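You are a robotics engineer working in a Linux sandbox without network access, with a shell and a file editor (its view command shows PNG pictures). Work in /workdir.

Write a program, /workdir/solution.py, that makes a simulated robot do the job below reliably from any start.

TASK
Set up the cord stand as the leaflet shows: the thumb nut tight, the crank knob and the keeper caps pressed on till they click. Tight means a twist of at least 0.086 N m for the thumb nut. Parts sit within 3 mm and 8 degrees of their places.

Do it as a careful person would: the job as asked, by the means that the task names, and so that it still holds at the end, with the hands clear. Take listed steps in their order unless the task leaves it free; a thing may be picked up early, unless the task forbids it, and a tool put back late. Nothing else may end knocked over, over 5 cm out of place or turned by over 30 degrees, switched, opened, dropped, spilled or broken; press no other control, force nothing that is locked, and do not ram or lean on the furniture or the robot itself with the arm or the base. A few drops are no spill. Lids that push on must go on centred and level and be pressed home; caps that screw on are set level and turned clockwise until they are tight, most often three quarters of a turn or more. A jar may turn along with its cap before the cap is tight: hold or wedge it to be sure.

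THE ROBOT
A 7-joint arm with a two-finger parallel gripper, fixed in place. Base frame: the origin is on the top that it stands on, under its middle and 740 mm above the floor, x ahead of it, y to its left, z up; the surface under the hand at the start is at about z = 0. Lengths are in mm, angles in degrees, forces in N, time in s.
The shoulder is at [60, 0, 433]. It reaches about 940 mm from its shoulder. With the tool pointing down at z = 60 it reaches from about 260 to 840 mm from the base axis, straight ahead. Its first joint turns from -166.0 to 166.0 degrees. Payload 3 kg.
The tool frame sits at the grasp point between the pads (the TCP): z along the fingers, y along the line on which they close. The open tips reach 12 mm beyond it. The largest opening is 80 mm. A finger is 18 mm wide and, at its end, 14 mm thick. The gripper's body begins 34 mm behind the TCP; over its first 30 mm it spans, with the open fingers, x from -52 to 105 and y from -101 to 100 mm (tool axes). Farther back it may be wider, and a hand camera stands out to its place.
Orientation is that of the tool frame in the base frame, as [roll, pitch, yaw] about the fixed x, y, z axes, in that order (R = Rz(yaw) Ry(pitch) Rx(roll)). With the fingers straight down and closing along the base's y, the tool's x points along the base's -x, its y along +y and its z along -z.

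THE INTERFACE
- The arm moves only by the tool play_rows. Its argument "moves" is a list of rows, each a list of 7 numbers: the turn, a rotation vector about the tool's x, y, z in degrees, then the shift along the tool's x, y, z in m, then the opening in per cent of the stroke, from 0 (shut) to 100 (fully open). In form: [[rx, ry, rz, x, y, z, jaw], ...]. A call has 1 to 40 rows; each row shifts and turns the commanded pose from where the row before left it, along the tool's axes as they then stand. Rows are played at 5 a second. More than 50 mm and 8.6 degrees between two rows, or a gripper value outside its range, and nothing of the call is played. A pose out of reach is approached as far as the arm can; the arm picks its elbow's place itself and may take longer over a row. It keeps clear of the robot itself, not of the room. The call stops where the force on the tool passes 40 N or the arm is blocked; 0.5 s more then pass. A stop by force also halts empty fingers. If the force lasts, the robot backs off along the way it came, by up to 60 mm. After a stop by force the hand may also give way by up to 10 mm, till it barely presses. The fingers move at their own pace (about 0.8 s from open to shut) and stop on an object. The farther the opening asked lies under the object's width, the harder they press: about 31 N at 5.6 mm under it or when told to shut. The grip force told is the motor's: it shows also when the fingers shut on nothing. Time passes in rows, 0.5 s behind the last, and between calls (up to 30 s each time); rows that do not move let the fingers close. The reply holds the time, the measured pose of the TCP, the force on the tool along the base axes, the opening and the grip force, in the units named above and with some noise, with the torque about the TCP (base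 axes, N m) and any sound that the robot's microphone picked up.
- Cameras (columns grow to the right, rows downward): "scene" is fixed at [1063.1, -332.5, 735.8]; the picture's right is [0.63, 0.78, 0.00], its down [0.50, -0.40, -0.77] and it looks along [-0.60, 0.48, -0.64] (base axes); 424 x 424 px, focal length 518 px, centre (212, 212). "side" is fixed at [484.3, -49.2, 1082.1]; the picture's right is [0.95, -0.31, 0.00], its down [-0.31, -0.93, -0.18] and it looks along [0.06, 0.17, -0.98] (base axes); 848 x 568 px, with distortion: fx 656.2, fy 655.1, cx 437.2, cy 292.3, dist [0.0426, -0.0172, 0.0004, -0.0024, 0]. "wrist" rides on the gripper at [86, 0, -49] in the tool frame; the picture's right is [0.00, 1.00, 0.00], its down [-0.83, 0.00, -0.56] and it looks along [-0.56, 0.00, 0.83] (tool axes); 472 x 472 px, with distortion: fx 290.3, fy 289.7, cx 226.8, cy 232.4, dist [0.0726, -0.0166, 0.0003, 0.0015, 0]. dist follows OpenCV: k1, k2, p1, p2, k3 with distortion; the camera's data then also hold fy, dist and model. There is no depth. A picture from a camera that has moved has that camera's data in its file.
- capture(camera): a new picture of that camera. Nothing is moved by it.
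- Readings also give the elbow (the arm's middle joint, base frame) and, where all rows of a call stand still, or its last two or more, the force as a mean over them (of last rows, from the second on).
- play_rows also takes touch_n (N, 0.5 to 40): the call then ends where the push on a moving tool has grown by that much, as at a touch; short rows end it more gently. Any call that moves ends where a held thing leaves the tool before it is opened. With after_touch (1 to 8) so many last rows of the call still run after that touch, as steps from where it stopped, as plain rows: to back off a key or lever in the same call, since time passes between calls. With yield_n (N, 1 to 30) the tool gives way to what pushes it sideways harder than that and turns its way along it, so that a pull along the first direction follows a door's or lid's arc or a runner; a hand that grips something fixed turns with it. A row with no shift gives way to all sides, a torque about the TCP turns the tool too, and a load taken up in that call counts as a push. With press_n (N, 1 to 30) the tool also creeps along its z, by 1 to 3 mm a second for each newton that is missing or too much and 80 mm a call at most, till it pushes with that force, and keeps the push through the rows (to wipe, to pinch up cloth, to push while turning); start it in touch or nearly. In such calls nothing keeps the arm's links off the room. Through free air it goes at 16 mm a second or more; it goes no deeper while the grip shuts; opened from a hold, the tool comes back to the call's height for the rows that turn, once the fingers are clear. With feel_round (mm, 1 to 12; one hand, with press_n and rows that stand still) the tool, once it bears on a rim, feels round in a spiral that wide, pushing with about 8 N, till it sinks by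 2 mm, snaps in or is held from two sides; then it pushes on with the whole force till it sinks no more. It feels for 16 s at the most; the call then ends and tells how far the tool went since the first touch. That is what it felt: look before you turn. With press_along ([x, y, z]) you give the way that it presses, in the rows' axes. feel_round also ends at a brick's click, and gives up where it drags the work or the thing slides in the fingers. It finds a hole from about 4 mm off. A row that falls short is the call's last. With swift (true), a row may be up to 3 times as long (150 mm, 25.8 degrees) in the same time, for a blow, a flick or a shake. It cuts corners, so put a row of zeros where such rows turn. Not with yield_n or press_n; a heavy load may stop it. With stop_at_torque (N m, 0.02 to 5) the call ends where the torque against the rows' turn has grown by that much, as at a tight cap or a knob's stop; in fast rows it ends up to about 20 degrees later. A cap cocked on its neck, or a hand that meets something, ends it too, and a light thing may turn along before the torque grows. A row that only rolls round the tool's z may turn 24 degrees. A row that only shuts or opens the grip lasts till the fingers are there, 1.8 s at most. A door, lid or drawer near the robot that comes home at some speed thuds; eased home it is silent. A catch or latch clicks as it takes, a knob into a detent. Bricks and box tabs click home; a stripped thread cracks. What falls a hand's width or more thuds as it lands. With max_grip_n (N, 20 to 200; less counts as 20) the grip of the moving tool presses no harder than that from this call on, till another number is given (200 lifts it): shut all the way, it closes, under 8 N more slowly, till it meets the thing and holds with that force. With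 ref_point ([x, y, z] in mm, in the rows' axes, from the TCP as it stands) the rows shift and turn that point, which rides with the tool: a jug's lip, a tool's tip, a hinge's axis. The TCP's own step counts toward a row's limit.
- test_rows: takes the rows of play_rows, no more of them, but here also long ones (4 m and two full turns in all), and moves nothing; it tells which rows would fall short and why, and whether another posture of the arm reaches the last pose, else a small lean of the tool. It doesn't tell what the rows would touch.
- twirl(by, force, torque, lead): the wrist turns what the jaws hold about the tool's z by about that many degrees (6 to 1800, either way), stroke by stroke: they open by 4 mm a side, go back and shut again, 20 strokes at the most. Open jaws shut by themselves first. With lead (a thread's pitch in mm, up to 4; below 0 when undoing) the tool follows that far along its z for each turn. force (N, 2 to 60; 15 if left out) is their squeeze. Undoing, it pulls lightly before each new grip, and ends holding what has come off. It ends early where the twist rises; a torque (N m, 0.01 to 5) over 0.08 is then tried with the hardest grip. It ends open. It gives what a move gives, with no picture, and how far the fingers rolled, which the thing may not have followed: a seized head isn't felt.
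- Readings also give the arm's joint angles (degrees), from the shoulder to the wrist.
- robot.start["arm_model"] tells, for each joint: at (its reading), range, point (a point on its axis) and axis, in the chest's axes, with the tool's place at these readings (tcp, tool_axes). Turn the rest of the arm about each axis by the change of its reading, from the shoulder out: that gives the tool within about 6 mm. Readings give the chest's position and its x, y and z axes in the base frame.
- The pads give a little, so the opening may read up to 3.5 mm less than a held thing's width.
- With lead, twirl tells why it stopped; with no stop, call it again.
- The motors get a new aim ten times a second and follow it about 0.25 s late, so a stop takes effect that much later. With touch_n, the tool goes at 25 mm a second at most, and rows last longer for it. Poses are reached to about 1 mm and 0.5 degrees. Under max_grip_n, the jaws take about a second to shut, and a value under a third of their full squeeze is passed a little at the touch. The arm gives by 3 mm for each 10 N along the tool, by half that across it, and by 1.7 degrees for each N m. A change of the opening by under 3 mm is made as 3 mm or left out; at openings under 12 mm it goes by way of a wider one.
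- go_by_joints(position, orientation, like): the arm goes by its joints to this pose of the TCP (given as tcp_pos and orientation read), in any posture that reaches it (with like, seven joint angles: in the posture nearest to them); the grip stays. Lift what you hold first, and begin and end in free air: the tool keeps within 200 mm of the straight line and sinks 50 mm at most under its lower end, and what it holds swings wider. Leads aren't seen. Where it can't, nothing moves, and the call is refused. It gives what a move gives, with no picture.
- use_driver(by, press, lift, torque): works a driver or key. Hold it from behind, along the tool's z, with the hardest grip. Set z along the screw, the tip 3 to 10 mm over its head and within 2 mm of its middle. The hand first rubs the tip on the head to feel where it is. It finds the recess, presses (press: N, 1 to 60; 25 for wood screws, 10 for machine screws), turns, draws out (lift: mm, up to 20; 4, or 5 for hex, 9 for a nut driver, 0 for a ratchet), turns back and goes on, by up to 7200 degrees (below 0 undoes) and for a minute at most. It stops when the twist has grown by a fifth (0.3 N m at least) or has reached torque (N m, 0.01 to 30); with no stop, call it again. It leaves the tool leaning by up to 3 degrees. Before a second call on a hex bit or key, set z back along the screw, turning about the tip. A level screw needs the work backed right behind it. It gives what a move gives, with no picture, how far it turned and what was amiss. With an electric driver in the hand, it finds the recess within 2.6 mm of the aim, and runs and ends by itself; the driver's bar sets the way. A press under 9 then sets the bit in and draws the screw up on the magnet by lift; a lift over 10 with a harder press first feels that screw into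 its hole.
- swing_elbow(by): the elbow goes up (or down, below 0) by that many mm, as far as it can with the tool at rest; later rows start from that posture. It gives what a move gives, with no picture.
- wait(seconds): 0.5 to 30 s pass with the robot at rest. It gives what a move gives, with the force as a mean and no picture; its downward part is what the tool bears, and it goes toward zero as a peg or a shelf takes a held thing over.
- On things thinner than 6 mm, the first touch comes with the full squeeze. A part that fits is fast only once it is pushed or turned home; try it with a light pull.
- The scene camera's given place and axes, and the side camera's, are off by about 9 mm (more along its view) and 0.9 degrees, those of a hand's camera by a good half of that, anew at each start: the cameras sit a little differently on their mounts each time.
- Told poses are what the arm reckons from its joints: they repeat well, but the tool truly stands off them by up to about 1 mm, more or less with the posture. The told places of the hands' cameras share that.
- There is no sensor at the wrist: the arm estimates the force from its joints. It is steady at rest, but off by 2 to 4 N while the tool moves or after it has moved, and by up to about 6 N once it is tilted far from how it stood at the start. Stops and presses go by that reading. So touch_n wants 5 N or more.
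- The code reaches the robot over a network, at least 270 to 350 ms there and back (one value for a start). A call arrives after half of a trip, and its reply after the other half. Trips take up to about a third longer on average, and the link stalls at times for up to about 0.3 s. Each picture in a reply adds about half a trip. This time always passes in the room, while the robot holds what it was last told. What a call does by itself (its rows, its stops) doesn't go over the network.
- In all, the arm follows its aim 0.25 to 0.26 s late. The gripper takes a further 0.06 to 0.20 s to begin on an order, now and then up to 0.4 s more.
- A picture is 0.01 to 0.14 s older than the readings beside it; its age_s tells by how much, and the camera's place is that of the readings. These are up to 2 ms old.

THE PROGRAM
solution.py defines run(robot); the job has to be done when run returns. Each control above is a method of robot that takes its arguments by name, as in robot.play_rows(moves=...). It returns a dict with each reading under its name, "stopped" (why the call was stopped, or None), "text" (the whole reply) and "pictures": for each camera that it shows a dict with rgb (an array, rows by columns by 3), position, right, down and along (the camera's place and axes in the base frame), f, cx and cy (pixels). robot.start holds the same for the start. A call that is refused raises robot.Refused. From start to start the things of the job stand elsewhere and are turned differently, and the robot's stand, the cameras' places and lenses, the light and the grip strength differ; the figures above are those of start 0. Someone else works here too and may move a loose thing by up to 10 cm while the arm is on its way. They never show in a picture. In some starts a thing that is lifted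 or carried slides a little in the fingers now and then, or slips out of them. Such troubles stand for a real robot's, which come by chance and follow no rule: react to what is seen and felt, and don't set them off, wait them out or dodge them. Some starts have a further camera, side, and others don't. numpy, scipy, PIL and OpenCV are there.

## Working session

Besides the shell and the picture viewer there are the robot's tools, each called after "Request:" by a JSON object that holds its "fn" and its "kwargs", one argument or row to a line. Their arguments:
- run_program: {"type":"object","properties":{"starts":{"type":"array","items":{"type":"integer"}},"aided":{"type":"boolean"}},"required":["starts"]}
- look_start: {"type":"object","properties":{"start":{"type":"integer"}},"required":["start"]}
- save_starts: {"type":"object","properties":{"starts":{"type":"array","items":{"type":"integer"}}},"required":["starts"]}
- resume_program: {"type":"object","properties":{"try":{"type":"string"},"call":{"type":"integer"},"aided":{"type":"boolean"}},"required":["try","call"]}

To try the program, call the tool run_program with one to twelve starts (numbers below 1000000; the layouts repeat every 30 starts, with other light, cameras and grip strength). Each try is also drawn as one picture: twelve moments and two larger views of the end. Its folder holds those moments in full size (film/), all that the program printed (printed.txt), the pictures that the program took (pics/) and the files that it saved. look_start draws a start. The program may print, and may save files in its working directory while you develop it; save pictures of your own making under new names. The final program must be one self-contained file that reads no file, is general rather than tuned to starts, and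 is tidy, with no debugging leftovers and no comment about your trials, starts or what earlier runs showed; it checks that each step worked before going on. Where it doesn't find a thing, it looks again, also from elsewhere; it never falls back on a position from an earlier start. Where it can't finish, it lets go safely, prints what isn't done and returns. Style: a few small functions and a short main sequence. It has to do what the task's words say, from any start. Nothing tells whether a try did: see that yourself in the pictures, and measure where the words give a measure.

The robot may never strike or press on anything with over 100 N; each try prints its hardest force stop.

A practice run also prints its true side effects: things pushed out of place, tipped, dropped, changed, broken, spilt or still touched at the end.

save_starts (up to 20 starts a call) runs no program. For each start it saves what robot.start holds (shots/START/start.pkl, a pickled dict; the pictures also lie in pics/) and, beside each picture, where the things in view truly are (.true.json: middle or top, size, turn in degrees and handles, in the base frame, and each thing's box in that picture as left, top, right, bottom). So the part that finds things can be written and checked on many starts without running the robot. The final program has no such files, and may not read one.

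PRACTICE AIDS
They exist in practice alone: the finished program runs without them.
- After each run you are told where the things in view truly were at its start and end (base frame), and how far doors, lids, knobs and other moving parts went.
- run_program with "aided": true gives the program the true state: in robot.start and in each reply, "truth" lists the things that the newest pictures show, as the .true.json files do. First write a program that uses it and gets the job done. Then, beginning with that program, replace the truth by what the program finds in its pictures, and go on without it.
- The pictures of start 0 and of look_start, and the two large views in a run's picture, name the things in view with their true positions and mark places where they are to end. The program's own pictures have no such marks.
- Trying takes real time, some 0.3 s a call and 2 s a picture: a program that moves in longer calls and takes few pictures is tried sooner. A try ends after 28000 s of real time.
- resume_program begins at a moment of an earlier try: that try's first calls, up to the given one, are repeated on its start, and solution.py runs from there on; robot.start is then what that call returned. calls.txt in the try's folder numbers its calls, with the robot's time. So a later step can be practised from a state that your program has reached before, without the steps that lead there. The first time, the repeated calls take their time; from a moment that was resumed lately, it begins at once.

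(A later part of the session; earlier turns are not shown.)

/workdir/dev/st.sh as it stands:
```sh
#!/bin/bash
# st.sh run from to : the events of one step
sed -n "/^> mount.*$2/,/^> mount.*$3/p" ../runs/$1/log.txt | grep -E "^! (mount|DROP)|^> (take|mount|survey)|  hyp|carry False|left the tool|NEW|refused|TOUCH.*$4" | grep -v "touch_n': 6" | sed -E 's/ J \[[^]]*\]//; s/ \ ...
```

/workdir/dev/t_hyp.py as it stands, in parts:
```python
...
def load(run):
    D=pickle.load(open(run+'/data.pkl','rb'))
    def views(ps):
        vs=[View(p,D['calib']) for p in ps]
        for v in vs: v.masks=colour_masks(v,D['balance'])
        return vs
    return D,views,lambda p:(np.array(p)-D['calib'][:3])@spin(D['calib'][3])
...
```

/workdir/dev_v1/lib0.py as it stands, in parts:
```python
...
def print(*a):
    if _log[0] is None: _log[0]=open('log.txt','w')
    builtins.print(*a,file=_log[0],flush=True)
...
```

Request:
{"fn": "run_program", "kwargs": {
  "starts": [62,63,68,69,71,73,75,79],
  "aided": true
}}

```text
start 62: the program ran to its end; ended at 3349 s after 1764 calls; force stops 7, the hardest at 40 N; side effects: none; picture: runs/045_start62/film.png
truly, at the start (base frame, mm): cord spool middle [779.0, 307.0, 37.0], turned 26.0 degrees; guide eye middle [689.0, 379.0, 33.0], turned -45.0 degrees; tension disc middle [376.0, 72.0, 19.0], turned -135.0 degrees; cord spool middle [674.0, 152.0, 33.0], turned -162.0 degrees; guide eye middle [640.0, 329.0, 33.0], turned -45.0 degrees; tension disc middle [337.0, 33.0, 19.0], turned -135.0 degrees; tension spring middle [247.0, 97.0, 8.0], turned -101.0 degrees; measuring wheel middle [441.0, -26.0, 21.0], turned -86.0 degrees; pinch roller middle [234.0, -34.0, 7.0], turned -42.0 degrees; thumb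 nut middle [348.0, 205.0, 7.0], turned -55.0 degrees; crank knob middle [279.0, 71.0, 17.0], turned -12.0 degrees; keeper cap middle [609.0, 511.0, 8.0], turned 15.0 degrees; keeper cap middle [604.0, 434.0, 17.0], turned -69.0 degrees; keeper cap middle [392.0, 222.0, 17.0], turned 47.0 degrees; blue cloth middle [394.0, -287.0, 22.0], its own corners [[397.0, -321.0, 9.0], [298.0, -390.0, 10.0], [393.0, -363.0, 25.0], [396.0, -176.0, 1.0]], 21% lying open; cord stand leaflet middle [728.0, 1.0, 133.0], turned -133.0 degrees
truly, at the end (base frame, mm): cord spool middle [558.0, 280.0, 51.0], turned 56.0 degrees; guide eye middle [566.0, 191.0, 47.0], turned 45.0 degrees; tension disc middle [515.0, 182.0, 52.0], turned -150.0 degrees; cord spool middle [612.0, 226.0, 51.0], turned 76.0 degrees; guide eye middle [523.0, 234.0, 47.0], turned 45.0 degrees; tension disc middle [515.0, 183.0, 58.0], turned -105.0 degrees; tension spring middle [515.0, 182.0, 69.0], turned -145.0 degrees; measuring wheel middle [474.0, 113.0, 61.0], turned -135.0 degrees; pinch roller middle [436.0, 152.0, 56.0], turned -32.0 degrees; thumb nut middle [515.0, 182.0, 83.0], turned -81.0 degrees; crank knob middle [454.0, 93.0, 74.0], turned -52.0 degrees; keeper cap middle [474.0, 113.0, 81.0], turned 0.0 degrees; keeper cap middle [613.0, 226.0, 88.0], turned -165.0 degrees; keeper cap middle [559.0, 280.0, 88.0], turned 115.0 degrees; cord stand base middle [516.0, 184.0, 51.0], turned -135.0 degrees; cord stand parts board middle [516.0, 184.0, 10.0], turned -135.0 degrees
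guide eye: the part has slipped
guide eye: the part does not stay upright
thumb nut: the part has slipped
pinch roller: the part has slipped
crank knob: the part has slipped
cord spool: the part has slipped
keeper cap: the part has slipped
keeper cap: the part has slipped
The cord stand is set up.

start 63: the program ran to its end; ended at 1211 s after 684 calls; force stops 0; side effects: none; picture: runs/045_start63/film.png
truly, at the start (base frame, mm): cord spool middle [744.0, -366.0, 37.0], turned -104.0 degrees; guide eye middle [755.0, -270.0, 33.0], turned -90.0 degrees; tension disc middle [317.0, -265.0, 19.0], turned -180.0 degrees; cord spool middle [479.0, -415.0, 35.0], turned -11.0 degrees; guide eye middle [685.0, -270.0, 33.0], turned -90.0 degrees; tension disc middle [262.0, -265.0, 19.0], turned -180.0 degrees; tension spring middle [234.0, -152.0, 8.0], turned 25.0 degrees; measuring wheel middle [287.0, -350.0, 21.0], turned 180.0 degrees; pinch roller middle [239.0, -112.0, 7.0], turned -26.0 degrees; thumb nut middle [499.0, -105.0, 7.0], turned -54.0 degrees; crank knob middle [253.0, -202.0, 17.0], turned -114.0 degrees; keeper cap middle [768.0, -128.0, 8.0], turned -72.0 degrees; keeper cap middle [723.0, -83.0, 8.0], turned -3.0 degrees; keeper cap middle [628.0, -171.0, 17.0], turned -163.0 degrees; cord stand base middle [495.0, -285.0, 51.0], turned -180.0 degrees; cord stand leaflet middle [466.0, -563.0, 133.0], turned 179.0 degrees
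truly, at the end (base frame, mm): cord spool middle [744.0, -366.0, 37.0], turned -104.0 degrees; guide eye middle [536.0, -314.0, 47.0], turned -1.0 degrees; tension disc middle [494.0, -284.0, 52.0], turned -75.0 degrees; cord spool middle [480.0, -415.0, 35.0], turned -12.0 degrees; guide eye middle [537.0, -254.0, 47.0], turned -1.0 degrees; tension disc middle [494.0, -284.0, 58.0], turned -31.0 degrees; tension spring middle [494.0, -284.0, 69.0], turned 0.0 degrees; measuring wheel middle [287.0, -350.0, 21.0], turned 180.0 degrees; pinch roller middle [239.0, -112.0, 7.0], turned -26.0 degrees; thumb nut middle [501.0, -244.0, 30.0], turned 55.0 degrees; crank knob middle [253.0, -202.0, 17.0], turned -114.0 degrees; keeper cap middle [768.0, -128.0, 8.0], turned -72.0 degrees; keeper cap middle [723.0, -83.0, 8.0], turned -3.0 degrees; keeper cap middle [628.0, -171.0, 17.0], turned -163.0 degrees; cord stand base middle [496.0, -283.0, 51.0], turned 179.0 degrees; cord stand parts board middle [495.0, -285.0, 10.0], turned 180.0 degrees
guide eye: the part has slipped
tension disc: the part has slipped
tension disc: the fingers did not find the part
tension disc: the part has slipped
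thumb nut: the fingers did not find the part
thumb nut: the hand has no room or does not reach there
thumb nut: the hand has no room or does not reach there
thumb nut: the hand has no room or does not reach there
thumb nut: the hand has no room or does not reach there
thumb nut: the hand has no room or does not reach there
thumb nut: the hand has no room or does not reach there
thumb nut: the hand has no room or does not reach there
thumb nut: the hand has no room or does not reach there
thumb nut: the hand has no room or does not reach there
Stopped: the thumb nut could not be mounted. Not mounted: thumb nut, pinch roller, measuring wheel, crank knob, cord spool, cord spool, keeper cap, keeper cap, keeper cap

start 68: the program ran to its end; ended at 4351 s after 2356 calls; force stops 1, the hardest at 40 N; side effects: none; picture: runs/045_start68/film.png
truly, at the start (base frame, mm): cord spool middle [228.0, -791.0, 37.0], turned -144.0 degrees; guide eye middle [308.0, -689.0, 33.0], turned -135.0 degrees; tension disc middle [1.0, -376.0, 19.0], turned 135.0 degrees; cord spool middle [-5.0, -565.0, 37.0], turned -128.0 degrees; guide eye middle [258.0, -640.0, 33.0], turned -135.0 degrees; tension disc middle [-37.0, -337.0, 19.0], turned 135.0 degrees; tension spring middle [21.0, -305.0, 17.0], turned -114.0 degrees; measuring wheel middle [-114.0, -455.0, 21.0], turned 39.0 degrees; pinch roller middle [42.0, -218.0, 7.0], turned 48.0 degrees; thumb nut middle [214.0, -327.0, 7.0], turned 31.0 degrees; crank knob middle [96.0, -249.0, 8.0], turned -139.0 degrees; keeper cap middle [448.0, -535.0, 8.0], turned 68.0 degrees; keeper cap middle [426.0, -586.0, 8.0], turned 33.0 degrees; keeper cap middle [274.0, -420.0, 8.0], turned 39.0 degrees
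truly, at the end (base frame, mm): cord spool middle [209.0, -560.0, 51.0], turned -88.0 degrees; guide eye middle [121.0, -567.0, 47.0], turned 135.0 degrees; tension disc middle [112.0, -516.0, 52.0], turned 150.0 degrees; cord spool middle [156.0, -613.0, 51.0], turned -173.0 degrees; guide eye middle [164.0, -524.0, 47.0], turned -45.0 degrees; tension disc middle [112.0, -516.0, 58.0], turned 150.0 degrees; tension spring middle [112.0, -515.0, 69.0], turned -6.0 degrees; measuring wheel middle [43.0, -475.0, 61.0], turned 134.0 degrees; pinch roller middle [81.0, -437.0, 56.0], turned 83.0 degrees; thumb nut middle [112.0, -516.0, 83.0], turned -19.0 degrees; crank knob middle [23.0, -454.0, 74.0], turned -33.0 degrees; keeper cap middle [210.0, -559.0, 88.0], turned 39.0 degrees; keeper cap middle [43.0, -475.0, 81.0], turned 108.0 degrees; keeper cap middle [156.0, -613.0, 88.0], turned -43.0 degrees; cord stand base middle [114.0, -517.0, 51.0], turned 135.0 degrees; cord stand parts board middle [113.0, -517.0, 10.0], turned 135.0 degrees
guide eye: the part has slipped
guide eye: the part does not stay upright
spring: the part is no longer there
spring: the fingers did not find the part
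spring: the part has slipped
spring: the part is no longer there
spring: the part is no longer there
spring: the part is no longer there
spring: the part is no longer there
spring: the part is no longer there
spring: the part is no longer there
measuring wheel: the part has slipped
measuring wheel: the fingers did not find the part
measuring wheel: the part has slipped
keeper cap: the part has slipped
keeper cap: the part has slipped
The cord stand is set up.

start 69: the program ran to its end; ended at 4036 s after 2439 calls; force stops 1, the hardest at 40 N; side effects: none; picture: runs/045_start69/film.png
truly, at the start (base frame, mm): cord spool middle [607.0, 150.0, 37.0], turned -152.0 degrees; guide eye middle [548.0, 166.0, 33.0], turned -45.0 degrees; tension disc middle [235.0, -140.0, 19.0], turned -135.0 degrees; cord spool middle [542.0, -26.0, 37.0], turned 144.0 degrees; guide eye middle [498.0, 117.0, 33.0], turned -45.0 degrees; tension disc middle [196.0, -179.0, 19.0], turned -135.0 degrees; tension spring middle [53.0, -307.0, 8.0], turned -163.0 degrees; measuring wheel middle [274.0, -221.0, 21.0], turned -135.0 degrees; pinch roller middle [52.0, -193.0, 7.0], turned -176.0 degrees; thumb nut middle [313.0, 158.0, 7.0], turned 99.0 degrees; crank knob middle [133.0, -256.0, 8.0], turned -138.0 degrees; keeper cap middle [403.0, 293.0, 8.0], turned -157.0 degrees; keeper cap middle [472.0, 286.0, 8.0], turned -69.0 degrees; keeper cap middle [424.0, 184.0, 17.0], turned 33.0 degrees; cord stand leaflet middle [518.0, -275.0, 133.0], turned -137.0 degrees; cord stand base middle [375.0, -28.0, 51.0], turned -135.0 degrees
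truly, at the end (base frame, mm): cord spool middle [539.0, 74.0, 35.0], turned 135.0 degrees; guide eye middle [382.0, 21.0, 47.0], turned -135.0 degrees; tension disc middle [374.0, -30.0, 52.0], turned -88.0 degrees; cord spool middle [471.0, 14.0, 51.0], turned 85.0 degrees; guide eye middle [424.0, -22.0, 47.0], turned -135.0 degrees; tension disc middle [373.0, -30.0, 58.0], turned -168.0 degrees; tension spring middle [372.0, -30.0, 69.0], turned -17.0 degrees; measuring wheel middle [333.0, -99.0, 61.0], turned -134.0 degrees; pinch roller middle [294.0, -61.0, 56.0], turned 55.0 degrees; thumb nut middle [373.0, -30.0, 83.0], turned 78.0 degrees; crank knob middle [313.0, -119.0, 74.0], turned -139.0 degrees; keeper cap middle [403.0, 293.0, 8.0], turned -157.0 degrees; keeper cap middle [472.0, 286.0, 8.0], turned -69.0 degrees; keeper cap middle [424.0, 184.0, 17.0], turned 33.0 degrees
guide eye: the part has slipped
tension disc: the part has slipped
measuring wheel: the part has slipped
measuring wheel: the part has slipped
cord spool: the part has slipped
cord spool: the hand has no room or does not reach there
cord spool: no cord spool was found
cord spool: no cord spool was found
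cord spool: no cord spool was found
cord spool: no cord spool was found
cord spool: no cord spool was found
cord spool: no cord spool was found
cord spool: no cord spool was found
cord spool: no cord spool was found
cord spool: no cord spool was found
Stopped: the cord spool could not be mounted. Not mounted: cord spool, keeper cap, keeper cap, keeper cap

start 71: the program ran to its end; ended at 748 s after 415 calls; force stops 0; side effects: none; picture: runs/045_start71/film.png
truly, at the start (base frame, mm): cord spool middle [830.0, 229.0, 33.0], turned -151.0 degrees; guide eye middle [689.0, 308.0, 33.0], turned -45.0 degrees; tension disc middle [376.0, 2.0, 19.0], turned -135.0 degrees; cord spool middle [671.0, 81.0, 34.0], turned 55.0 degrees; guide eye middle [640.0, 258.0, 33.0], turned -45.0 degrees; tension disc middle [337.0, -37.0, 19.0], turned -135.0 degrees; tension spring middle [216.0, -163.0, 8.0], turned 35.0 degrees; measuring wheel middle [415.0, -80.0, 21.0], turned -135.0 degrees; pinch roller middle [236.0, -3.0, 16.0], turned -37.0 degrees; thumb nut middle [371.0, 220.0, 7.0], turned -65.0 degrees; crank knob middle [213.0, 52.0, 8.0], turned 127.0 degrees; keeper cap middle [564.0, 435.0, 8.0], turned -31.0 degrees; keeper cap middle [558.0, 372.0, 8.0], turned -86.0 degrees; keeper cap middle [374.0, 285.0, 8.0], turned 177.0 degrees; blue cloth middle [394.0, -358.0, 22.0], its own corners [[397.0, -392.0, 9.0], [298.0, -461.0, 10.0], [393.0, -433.0, 25.0], [396.0, -246.0, 1.0]], 21% lying open; cord stand leaflet middle [726.0, -77.0, 133.0], turned -135.0 degrees
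truly, at the end (base frame, mm): cord spool middle [830.0, 229.0, 33.0], turned -151.0 degrees; guide eye middle [566.0, 121.0, 47.0], turned 45.0 degrees; tension disc middle [515.0, 111.0, 52.0], turned -135.0 degrees; cord spool middle [671.0, 81.0, 34.0], turned 55.0 degrees; guide eye middle [523.0, 163.0, 47.0], turned 44.0 degrees; tension disc middle [501.0, 147.0, 26.0], turned 120.0 degrees; tension spring middle [216.0, -163.0, 8.0], turned 35.0 degrees; measuring wheel middle [415.0, -80.0, 21.0], turned -135.0 degrees; pinch roller middle [236.0, -3.0, 16.0], turned -37.0 degrees; thumb nut middle [371.0, 220.0, 7.0], turned -65.0 degrees; crank knob middle [213.0, 52.0, 8.0], turned 127.0 degrees; keeper cap middle [564.0, 435.0, 8.0], turned -31.0 degrees; keeper cap middle [558.0, 372.0, 8.0], turned -86.0 degrees; keeper cap middle [374.0, 285.0, 8.0], turned 177.0 degrees; cord stand base middle [516.0, 113.0, 51.0], turned -135.0 degrees; cord stand parts board middle [516.0, 113.0, 10.0], turned -135.0 degrees
tension disc: the fingers did not find the part
tension disc: the hand has no room or does not reach there
tension disc: the hand has no room or does not reach there
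tension disc: the hand has no room or does not reach there
tension disc: the hand has no room or does not reach there
tension disc: the hand has no room or does not reach there
tension disc: the hand has no room or does not reach there
tension disc: the hand has no room or does not reach there
tension disc: the hand has no room or does not reach there
tension disc: the hand has no room or does not reach there
Stopped: the tension disc could not be mounted. Not mounted: tension disc, spring, thumb nut, pinch roller, measuring wheel, crank knob, cord spool, cord spool, keeper cap, keeper cap, keeper cap

start 73: the program ran to its end; ended at 2752 s after 1449 calls; force stops 0; side effects: none; picture: runs/045_start73/film.png
truly, at the start (base frame, mm): cord spool middle [373.0, 140.0, 37.0], turned -22.0 degrees; guide eye middle [329.0, 53.0, 33.0], turned 45.0 degrees; tension disc middle [635.0, -260.0, 19.0], turned -45.0 degrees; cord spool middle [429.0, 60.0, 37.0], turned 130.0 degrees; guide eye middle [378.0, 3.0, 33.0], turned 45.0 degrees; tension disc middle [674.0, -299.0, 19.0], turned -45.0 degrees; tension spring middle [713.0, -428.0, 8.0], turned 132.0 degrees; measuring wheel middle [740.0, -215.0, 21.0], turned -48.0 degrees; pinch roller middle [507.0, -432.0, 7.0], turned 107.0 degrees; thumb nut middle [455.0, -196.0, 16.0], turned 146.0 degrees; crank knob middle [697.0, -354.0, 17.0], turned 122.0 degrees; keeper cap middle [291.0, 19.0, 17.0], turned 8.0 degrees; keeper cap middle [262.0, 68.0, 8.0], turned 164.0 degrees; keeper cap middle [369.0, -192.0, 8.0], turned 2.0 degrees; cord stand base middle [523.0, -120.0, 51.0], turned -45.0 degrees; cord stand parts board middle [523.0, -120.0, 10.0], turned -45.0 degrees
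truly, at the end (base frame, mm): cord spool middle [482.0, -25.0, 51.0], turned -48.0 degrees; guide eye middle [474.0, -114.0, 47.0], turned -45.0 degrees; tension disc middle [525.0, -123.0, 58.0], turned -30.0 degrees; cord spool middle [427.0, -78.0, 51.0], turned 165.0 degrees; guide eye middle [517.0, -71.0, 47.0], turned -45.0 degrees; tension disc middle [525.0, -123.0, 52.0], turned -30.0 degrees; tension spring middle [526.0, -123.0, 69.0], turned -143.0 degrees; measuring wheel middle [594.0, -163.0, 61.0], turned -56.0 degrees; pinch roller middle [557.0, -201.0, 56.0], turned 140.0 degrees; thumb nut middle [525.0, -122.0, 83.0], turned 108.0 degrees; crank knob middle [609.0, -186.0, 74.0], turned -139.0 degrees; keeper cap middle [481.0, -24.0, 88.0], turned -5.0 degrees; keeper cap middle [428.0, -78.0, 88.0], turned -79.0 degrees; keeper cap middle [594.0, -163.0, 81.0], turned -73.0 degrees; cord stand base middle [524.0, -121.0, 51.0], turned -45.0 degrees; cord stand parts board middle [524.0, -120.0, 10.0], turned -45.0 degrees
guide eye: the part has slipped
guide eye: the part has slipped
guide eye: the part does not stay upright
pinch roller: the part has slipped
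cord spool: the part has slipped
cord spool: the part has slipped
cord spool: the part has slipped
cord spool: the fingers did not find the part
The cord stand is set up.

start 75: the program ran to its end; ended at 2418 s after 1474 calls; force stops 0; side effects: none; picture: runs/045_start75/film.png
truly, at the start (base frame, mm): cord spool middle [369.0, 17.0, 37.0], turned -46.0 degrees; guide eye middle [329.0, -18.0, 33.0], turned 45.0 degrees; tension disc middle [635.0, -331.0, 19.0], turned -45.0 degrees; cord spool middle [439.0, -15.0, 37.0], turned -45.0 degrees; guide eye middle [378.0, -67.0, 33.0], turned 45.0 degrees; tension disc middle [674.0, -370.0, 19.0], turned -45.0 degrees; tension spring middle [581.0, -517.0, 8.0], turned 105.0 degrees; measuring wheel middle [716.0, -292.0, 21.0], turned -45.0 degrees; pinch roller middle [733.0, -432.0, 7.0], turned 123.0 degrees; thumb nut middle [490.0, -397.0, 7.0], turned 141.0 degrees; crank knob middle [574.0, -457.0, 8.0], turned 56.0 degrees; keeper cap middle [216.0, -19.0, 8.0], turned -95.0 degrees; keeper cap middle [276.0, -21.0, 17.0], turned -3.0 degrees; keeper cap middle [257.0, -203.0, 8.0], turned 117.0 degrees; cord stand leaflet middle [631.0, 49.0, 133.0], turned -42.0 degrees; cord stand base middle [523.0, -191.0, 51.0], turned -45.0 degrees
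truly, at the end (base frame, mm): cord spool middle [369.0, 17.0, 37.0], turned -46.0 degrees; guide eye middle [474.0, -184.0, 47.0], turned -45.0 degrees; tension disc middle [524.0, -193.0, 52.0], turned -15.0 degrees; cord spool middle [439.0, -15.0, 37.0], turned -45.0 degrees; guide eye middle [516.0, -142.0, 47.0], turned 135.0 degrees; tension disc middle [524.0, -193.0, 58.0], turned 15.0 degrees; tension spring middle [524.0, -193.0, 69.0], turned 116.0 degrees; measuring wheel middle [675.0, -295.0, 20.0], turned 170.0 degrees; pinch roller middle [556.0, -272.0, 56.0], turned -136.0 degrees; thumb nut middle [525.0, -193.0, 83.0], turned 135.0 degrees; crank knob middle [576.0, -457.0, 8.0], turned -31.0 degrees; keeper cap middle [216.0, -19.0, 8.0], turned -95.0 degrees; keeper cap middle [276.0, -21.0, 17.0], turned -3.0 degrees; keeper cap middle [257.0, -203.0, 8.0], turned 117.0 degrees; cord stand base middle [523.0, -191.0, 51.0], turned -45.0 degrees; cord stand parts board middle [523.0, -191.0, 10.0], turned -45.0 degrees
guide eye: the part has slipped
guide eye: the part has slipped
spring: the part has slipped
spring: the part has slipped
spring: the fingers did not get down to the part
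pinch roller: the part has slipped
measuring wheel: the part has slipped
measuring wheel: the fingers did not find the part
measuring wheel: the fingers did not find the part
measuring wheel: the fingers did not find the part
measuring wheel: the fingers did not find the part
measuring wheel: the fingers did not find the part
measuring wheel: the fingers did not find the part
measuring wheel: the fingers did not find the part
measuring wheel: the fingers did not find the part
measuring wheel: the fingers did not find the part
Stopped: the measuring wheel could not be mounted. Not mounted: measuring wheel, crank knob, cord spool, cord spool, keeper cap, keeper cap, keeper cap

start 79: the program ran to its end; ended at 4090 s after 2545 calls; force stops 1, the hardest at 40 N; side effects: none; picture: runs/045_start79/film.png
truly, at the start (base frame, mm): cord spool middle [237.0, 300.0, 37.0], turned 0.0 degrees; guide eye middle [245.0, 220.0, 33.0], turned 90.0 degrees; tension disc middle [683.0, 215.0, 19.0], turned 0.0 degrees; cord spool middle [309.0, 295.0, 37.0], turned -94.0 degrees; guide eye middle [315.0, 220.0, 33.0], turned 90.0 degrees; tension disc middle [738.0, 215.0, 19.0], turned 0.0 degrees; tension spring middle [761.0, 66.0, 8.0], turned -150.0 degrees; measuring wheel middle [706.0, 336.0, 21.0], turned -22.0 degrees; pinch roller middle [863.0, 182.0, 7.0], turned -42.0 degrees; thumb nut middle [667.0, 56.0, 7.0], turned -70.0 degrees; crank knob middle [725.0, 135.0, 17.0], turned 38.0 degrees; keeper cap middle [158.0, 126.0, 8.0], turned -160.0 degrees; keeper cap middle [184.0, 262.0, 8.0], turned 101.0 degrees; keeper cap middle [582.0, 61.0, 8.0], turned 147.0 degrees; cord stand base middle [505.0, 235.0, 51.0], turned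 0.0 degrees; cord stand parts board middle [505.0, 235.0, 10.0], turned 0.0 degrees
truly, at the end (base frame, mm): cord spool middle [407.0, 198.0, 51.0], turned 13.0 degrees; guide eye middle [465.0, 206.0, 47.0], turned 0.0 degrees; tension disc middle [507.0, 236.0, 52.0], turned 0.0 degrees; cord spool middle [407.0, 274.0, 51.0], turned -94.0 degrees; guide eye middle [466.0, 266.0, 47.0], turned 0.0 degrees; tension disc middle [508.0, 235.0, 58.0], turned -10.0 degrees; tension spring middle [508.0, 237.0, 69.0], turned -158.0 degrees; measuring wheel middle [585.0, 255.0, 61.0], turned -3.0 degrees; pinch roller middle [585.0, 202.0, 56.0], turned -107.0 degrees; thumb nut middle [507.0, 235.0, 83.0], turned -123.0 degrees; crank knob middle [613.0, 254.0, 74.0], turned -178.0 degrees; keeper cap middle [407.0, 273.0, 88.0], turned -151.0 degrees; keeper cap middle [407.0, 197.0, 88.0], turned 134.0 degrees; keeper cap middle [488.0, 228.0, 33.0], turned -165.0 degrees
tension disc: the part has slipped
tension disc: the part is no longer there
tension disc: the part has slipped
spring: the part has slipped
spring: the part is no longer there
measuring wheel: the part has slipped
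measuring wheel: the fingers did not find the part
cord spool: the part has slipped
cord spool: the part has slipped
keeper cap: the part has slipped
keeper cap: the hand has no room or does not reach there
keeper cap: no keeper cap was found
keeper cap: no keeper cap was found
keeper cap: no keeper cap was found
keeper cap: the hand has no room or does not reach there
keeper cap: no keeper cap was found
keeper cap: no keeper cap was found
keeper cap: the hand has no room or does not reach there
keeper cap: the hand has no room or does not reach there
keeper cap: no keeper cap was found
keeper cap: no keeper cap was found
Stopped: the keeper cap could not be mounted. Not mounted: keeper cap
```

```bash
cd /workdir/dev; cat > t_wheel.py <<'EOF'
import pickle,glob,sys,numpy as np
for run in sorted(glob.glob(f'/workdir/runs/{sys.argv[1]}_*')):
    D=pickle.load(open(run+'/data.pkl','rb')); c=D['calib']; out=[]
    for kind,n,pic,pose,truth,gap in D['held']:
        w=[t for t in truth or [] if t['name'].endswith('wheel')]
        if w and w[0]['centre'][2]>55: out.append(f"{kind.split()[-1][0]}{(w[0]['yaw']-c[3]+180)%360-180:.0f}")
    print(run[-11:],' '.join(out))
EOF
python3 t_wheel.py 045; for s in 62 63 68 69 71 73 75 79; do echo -n "$s:$(grep -c '^! DROP' ../runs/045_start$s/log.txt) "; done; echo; grep -h -B3 "passed its limit" ../runs/045_start{62,68,69,79}/log.txt | grep -E "passed its limit|^> " | sed -E 's/ J \[[^]]*\]//; s/\[.stops so.*//' | cut -c1-130; grep -A1 "^! DROP" ../runs/045_start{63,71,79}/log.txt -h | grep DROP | tail -20 | cut -c1-80 | tr '\n' ';'
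```

```text
045_start62 w-1 w-1 k-1 k1 k2 s-0 s-0 s-0 s-0 s-0 c-0 c-0 c-0 c-0 c-0 c-0 c-0 c-0
045_start63 
045_start68 w-1 w-1 k-1 k0 s-1 s-1 s-1 s-1 c-1 c-1 c-1 c-1 c-1 c-1 c-1 c-1
045_start69 w-1 w-1 k-1 k1 s1 s1 s1
045_start71 
045_start73 w0 w0 k0 k1 s-11 s-11 s-11 s-11 s-11 s-11 s-11 c-11 c-11 c-11 c-11 c-11 c-11
045_start75 
045_start79 w-0 w-0 k2 k3 s-3 s-3 s-3 s-3 s-3 s-3 c-3 c-3 c-3 c-3 c-3
62:10 63:4 68:11 69:10 71:1 73:5 75:7 79:13 
   #729 play_rows 7  t=1277 [669.4, -5.9, 162.4] F [-3.0, 1.1, 2.6] gap 80.0 0.0 
   #733 play_rows 7  t=1283 [649.9, -21.1, 167.5] F [-2.5, 1.2, 2.9] gap 80.0 0.1 
   #737 play_rows 7  t=1289 [663.3, -0.0, 154.0] F [-1.6, 1.9, 1.3] gap 80.0 0.1 
   #741 play_rows 7  t=1296 [683.3, 9.7, 156.6] F [-2.2, 1.1, 0.9] gap 80.0 0.0 
   #745 play_rows 6  t=1302 [642.4, -10.2, 134.0] F [-0.9, 2.5, 3.7] gap 80.0 0.1 
   #749 play_rows 6  t=1308 [661.6, 7.2, 121.2] F [-1.3, -1.4, 1.6] gap 80.0 0.0 
   #753 play_rows 7  t=1314 [681.4, 9.5, 154.2] F [-0.8, -0.9, 1.6] gap 80.0 0.2 
   #1739 play_rows 1  t=3211 [-24.7, -473.3, 47.3] F [1.9, 2.3, 0.9] gap 30.7 0.0 
   #587 play_rows 14 {'touch_n': 10} t=1165 [465.8, 389.0, 15.5] F [-1.0, -0.3, -0.3] gap 0.0 0.1 
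   #762 play_rows 1  t=1422 [632.2, 279.3, 46.9] F [2.2, 1.2, -0.6] gap 22.8 31.9 
! DROP guide eye P([-126.9   21.6  149.2] y-125 l-0) row 7/17;! DROP tension disc P([127.9  -7.4 100. ] y169 l-0) row 1/11;! DROP tension disc P([132.6   4.5 100.2] y-165 l0) row 4/14;! DROP thumb nut P([  1.7  -0.2 125.9] y-165 l-0) row 9/12;! DROP tension disc P([  1.9  -0.  118.1] y165 l0) row 13/14;! DROP guide eye P([-40.3  29.7  91.5] y90 l-0) row 12/14;! DROP tension disc P([160.7  -5.8  80.4] y59 l-0) row 2/14;! DROP tension disc P([ -29.7 -198.1   33.9] y0 l-0) row 1/5;! DROP spring P([142.5 -67.8  66. ] y142 l-0) row 6/18;! DROP pinch roller P([358.  -53.4  48.2] y-180 l25) row 3/4;! DROP measuring wheel P([201.5 100.4  48.9] y158 l-0) row 0/7;! DROP measuring wheel P([ 79.9  20.  144.5] y0 l0) row 7/10;! DROP crank knob P([  24.2 -210.    54.3] y103 l0) row 9/15;! DROP crank knob P([  -0.7 -224.    48.4] y-82 l16) row 5/13;! DROP cord spool P([-267.9   65.3   81.8] y30 l0) row 1/5;! DROP cord spool P([-218.6   48.2  129.8] y71 l0) row 1/12;! DROP keeper cap P([-55.6   6.6 113.7] y114 l0) row 10/16;! DROP keeper cap P([-229.4  -90.5   72. ] y29 l45) row 5/19;
```

```bash
cd /workdir/dev; ./st.sh 045_start75 wheel knob | head -16;  ./st.sh 045_start69 spool cap | tail -n +8| head -24;  ./st.sh 045_start68 spring nut | tail -n +8 | head -24
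```

```text
> mount measuring wheel 49 #631
 hyp c-11.2 m9.6 t0 @[208.1 64.6 14.8] t0 az0 e[-1. 0.9 6.2] tilt 0 yaw 0
> take G(c0 P([208.1 64.6 34.5] y1 l0) w24/42 lay0 h26 True) d719 rel-20 #651
! DROP measuring wheel P([179.4 55. 103.3] y1 l-0) row 0/10
 carry False P([ 80. 20. 120.5] y0 l0) d583 rel-21 [-22.0, 52.0, -2.0, 90.0, 2.0, 38.0, 19.0] the held thing left the tool
 NEW wheel [178.8 54.2 21. ] 0 #663
! mount TROUBLE the part has slipped
> mount measuring wheel 49 #665
 hyp c-10.8 m11.5 t0 @[179.5 53.9 15.1] t0 az0 e[-0.8 0.3 5.9] tilt 0 yaw 0
> take G(c0 P([179.5 53.9 34.5] y-180 l0) w24/42 lay0 h26 True) d688 rel160 #686
! DROP measuring wheel P([ 79.9 20.1 120.2] y-180 l0) row 6/8
! mount TROUBLE the fingers did not find the part
> mount measuring wheel 49 #700
 NEW wheel [163.2 48.5 20. ] 175 #706
 hyp 
> survey 90 #716
> mount cord spool 23 #1008
 hyp c-7.1 m16.2 t0 @[-119.8 117.3 36.2] t0 az0 e[-0.1 -0.5 0.8] tilt 0 yaw -81
> take G(c0 P([-119.8 117.3 60.5] y-135 l0) w51/69 lay0 h52 True) d483 rel93 #1029
> mount cord spool 23 #1053
 hyp c-11.2 m6.0 t0 @[-98.2 38.3 50.6] t0 az0 e[ 0. -0.1 0.4] tilt 0 yaw -140
 hyp 
 hyp c4.5 m15.5 t90 @[-660.4 -46.8 28.3] t90 az-154 e[471.8 90.8 6.7] tilt 90 yaw -90
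! mount TROUBLE the hand has no room or does not reach there
> mount cord spool 23 #1103
 hyp 
> survey 90 #1118
 hyp c-12.1 m4.6 t0 @[-98.1 38.3 50.4] t0 az0 e[-0.1 -0.1 0.6] tilt 0 yaw -140
> survey 180 #1200
! mount TROUBLE no cord spool was found
> mount cord spool 23 #1263
> survey 90 #1263
 hyp c-5.8 m15.9 t0 @[-98.2 38.4 50.4] t0 az0 e[ 0.1 -0.2 0.6] tilt 0 yaw -140
> survey 180 #1347
! mount TROUBLE no cord spool was found
> mount cord spool 23 #1410
> survey 90 #1410
 hyp c-10.9 m5.9 t0 @[-98.4 38.4 50.7] t0 az0 e[ 0.2 -0.2 0.3] tilt 0 yaw -140
> survey 180 #1494
! mount TROUBLE no cord spool was found
 hyp 
 hyp c-10.9 m6.2 t0 @[286.9 -51.6 17.1] t0 az0 e[ 0.5 0.2 -0.1] tilt 0 yaw 112
> take G(c0 P([286.9 -51.6 22.5] y-180 l0) w12/30 lay0 h14 True) d299 rel67 #627
! DROP spring P([ 1.8 -0.6 120.5] y-165 l0) row 14/17
 carry False P([ 2. 0. 117.5] y-165 l0) d518 rel54 [-83.0, 30.0, -1.0, 131.0, 1.0, 19.0, -55.0] the held thing left the tool
! mount TROUBLE the fingers did not find the part
> mount spring 61 #644
 NEW spring [32.9 3.8 31. ] 0 #650
 hyp c-7.2 m13.7 t0 @[32.7 3.5 30.9] t0 az0 e[0.1 0.3 0.1] tilt 0 yaw 126
> take G(c32 P([32.7 3.5 42.5] y30 l0) w12/30 lay0 h22 True) d497 rel-108 #665
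! DROP spring P([ 20.1 2.3 120. ] y91 l-0) row 7/23
 carry False P([ 2. 0. 125.5] y-180 l0) d518 rel39 [-90.0, 29.0, 4.0, 134.0, -6.0, 17.0, 52.0] the held thing left the tool
 NEW spring [76.7 -1.9 28. ] 90 #677
! mount TROUBLE the part has slipped
> mount spring 61 #679
 hyp c0.6 m29.1 t0 @[60.6 21.8 46.1] t0 az0 e[ 16.1 -23.7 -18.1] tilt 90 yaw 78
 hyp c11.4 m15.6 t90 @[ -45.5 -182.2 11.8] t90 az105 e[122.2 180.4 16.2] tilt 90 yaw 78
 hyp c-6.3 m13.5 t90 @[76.4 -3. 30.1] t90 az-13 e[ 0.3 1.1 -2.1] tilt 90 yaw 78
> take G(c192 P([77.9 -7.7 34.5] y-73 l0) w12/38 lay0 h13 False) d456 rel151 #730
! mount TROUBLE the part is no longer there
> mount spring 61 #732
 hyp c-6.1 m13.9 t90 @[76.3 -2.6 30.5] t90 az-7 e[ 0.5 0.7 -2.5] tilt 90 yaw 78
> take G(c151 P([77. -7.6 35.9] y98 l-10) w12/37 lay-10 h15 False) d457 rel-37 #753
! mount TROUBLE the part is no longer there
```

```bash
cd /workdir/dev; ls -la; wc -l base.py arm.py vis.py scene.py act.py; cat inject.json; ls /workdir
```

```text
total 384
drwxr-xr-x 4 agent agent  4096 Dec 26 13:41 .
drwxr-xr-x 8 agent agent  4096 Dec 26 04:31 ..
drwxr-xr-x 2 agent agent  4096 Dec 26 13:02 __pycache__
-rw-r--r-- 1 agent agent 14890 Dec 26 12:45 act.py
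-rw-r--r-- 1 agent agent 11561 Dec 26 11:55 arm.py
drwxr-xr-x 2 agent agent  4096 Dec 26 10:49 bak
-rw-r--r-- 1 agent agent 10890 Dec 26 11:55 base.py
-rw-r--r-- 1 agent agent 14443 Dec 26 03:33 base_old.py
-rw-r--r-- 1 agent agent  2271 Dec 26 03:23 collect.py
-rw-r--r-- 1 agent agent   415 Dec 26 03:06 data.py
-rw-r--r-- 1 agent agent  7263 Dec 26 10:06 debug.py
-rw-r--r-- 1 agent agent   158 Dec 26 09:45 ed.py
-rwxr-xr-x 1 agent agent   372 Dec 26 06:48 ev.sh
-rw-r--r-- 1 agent agent  2628 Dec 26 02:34 fit0.py
-rw-r--r-- 1 agent agent    36 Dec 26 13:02 inject.json
-rwxr-xr-x 1 agent agent   248 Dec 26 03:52 lg.sh
-rw-r--r-- 1 agent agent  4174 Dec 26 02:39 lib0.py
-rw-r--r-- 1 agent agent   955 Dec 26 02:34 m1.py
-rw-r--r-- 1 agent agent   831 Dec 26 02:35 m2.py
-rw-r--r-- 1 agent agent  2163 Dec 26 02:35 m3.py
-rw-r--r-- 1 agent agent  1745 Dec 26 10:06 mk.py
-rw-r--r-- 1 agent agent  1055 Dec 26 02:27 mont.py
-rw-r--r-- 1 agent agent   719 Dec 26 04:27 near.py
-rw-r--r-- 1 agent agent  1278 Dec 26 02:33 ortho.py
-rw-r--r-- 1 agent agent 11585 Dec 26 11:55 scene.py
-rw-r--r-- 1 agent agent   866 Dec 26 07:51 slips.py
-rwxr-xr-x 1 agent agent   409 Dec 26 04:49 sm.sh
-rw-r--r-- 1 agent agent  1815 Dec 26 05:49 spy.py
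-rwxr-xr-x 1 agent agent   361 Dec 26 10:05 st.sh
-rw-r--r-- 1 agent agent   643 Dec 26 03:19 t1.py
-rw-r--r-- 1 agent agent  1265 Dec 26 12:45 t_acc.py
-rw-r--r-- 1 agent agent   500 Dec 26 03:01 t_board.py
-rw-r--r-- 1 agent agent  1203 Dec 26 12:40 t_cov.py
-rw-r--r-- 1 agent agent  1132 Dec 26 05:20 t_drop.py
-rw-r--r-- 1 agent agent   626 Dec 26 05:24 t_drop2.py
-rw-r--r-- 1 agent agent  1435 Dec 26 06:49 t_eye.py
-rw-r--r-- 1 agent agent   684 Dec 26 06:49 t_eye2.py
-rw-r--r-- 1 agent agent   512 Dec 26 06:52 t_eye3.py
-rw-r--r-- 1 agent agent  2219 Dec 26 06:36 t_feas.py
-rw-r--r-- 1 agent agent  2590 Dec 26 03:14 t_fit.py
-rw-r--r-- 1 agent agent   673 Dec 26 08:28 t_fk.py
-rw-r--r-- 1 agent agent   486 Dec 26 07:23 t_fp.py
-rw-r--r-- 1 agent agent  1036 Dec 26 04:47 t_hyp.py
-rw-r--r-- 1 agent agent  1253 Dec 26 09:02 t_ident.py
-rw-r--r-- 1 agent agent  1016 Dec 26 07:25 t_note.py
-rw-r--r-- 1 agent agent  1874 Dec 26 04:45 t_probe.py
-rw-r--r-- 1 agent agent   967 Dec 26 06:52 t_reg.py
-rw-r--r-- 1 agent agent  1264 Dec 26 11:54 t_replay.py
-rw-r--r-- 1 agent agent  1019 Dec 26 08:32 t_rival.py
-rw-r--r-- 1 agent agent   807 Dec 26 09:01 t_show.py
-rw-r--r-- 1 agent agent  1399 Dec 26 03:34 t_sight.py
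-rw-r--r-- 1 agent agent  1047 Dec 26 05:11 t_slide.py
-rw-r--r-- 1 agent agent   428 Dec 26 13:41 t_wheel.py
-rw-r--r-- 1 agent agent  2409 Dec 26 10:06 t_why.py
-rw-r--r-- 1 agent agent   490 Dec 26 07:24 t_why2.py
-rw-r--r-- 1 agent agent   373 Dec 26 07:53 t_why3.py
-rw-r--r-- 1 agent agent  1201 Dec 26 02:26 truth.py
-rw-r--r-- 1 agent agent 16911 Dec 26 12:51 vis.py
-rw-r--r-- 1 agent agent  9393 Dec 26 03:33 vis_old.py
-rw-r--r-- 1 agent agent 65766 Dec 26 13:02 whole.py
  251 base.py
  228 arm.py
  306 vis.py
  201 scene.py
  314 act.py
 1300 total
{"max":14,"per":2,"seed":3,"p":0.7}
dev
dev_v1
pics
runs
shots
solution.py
start0
```

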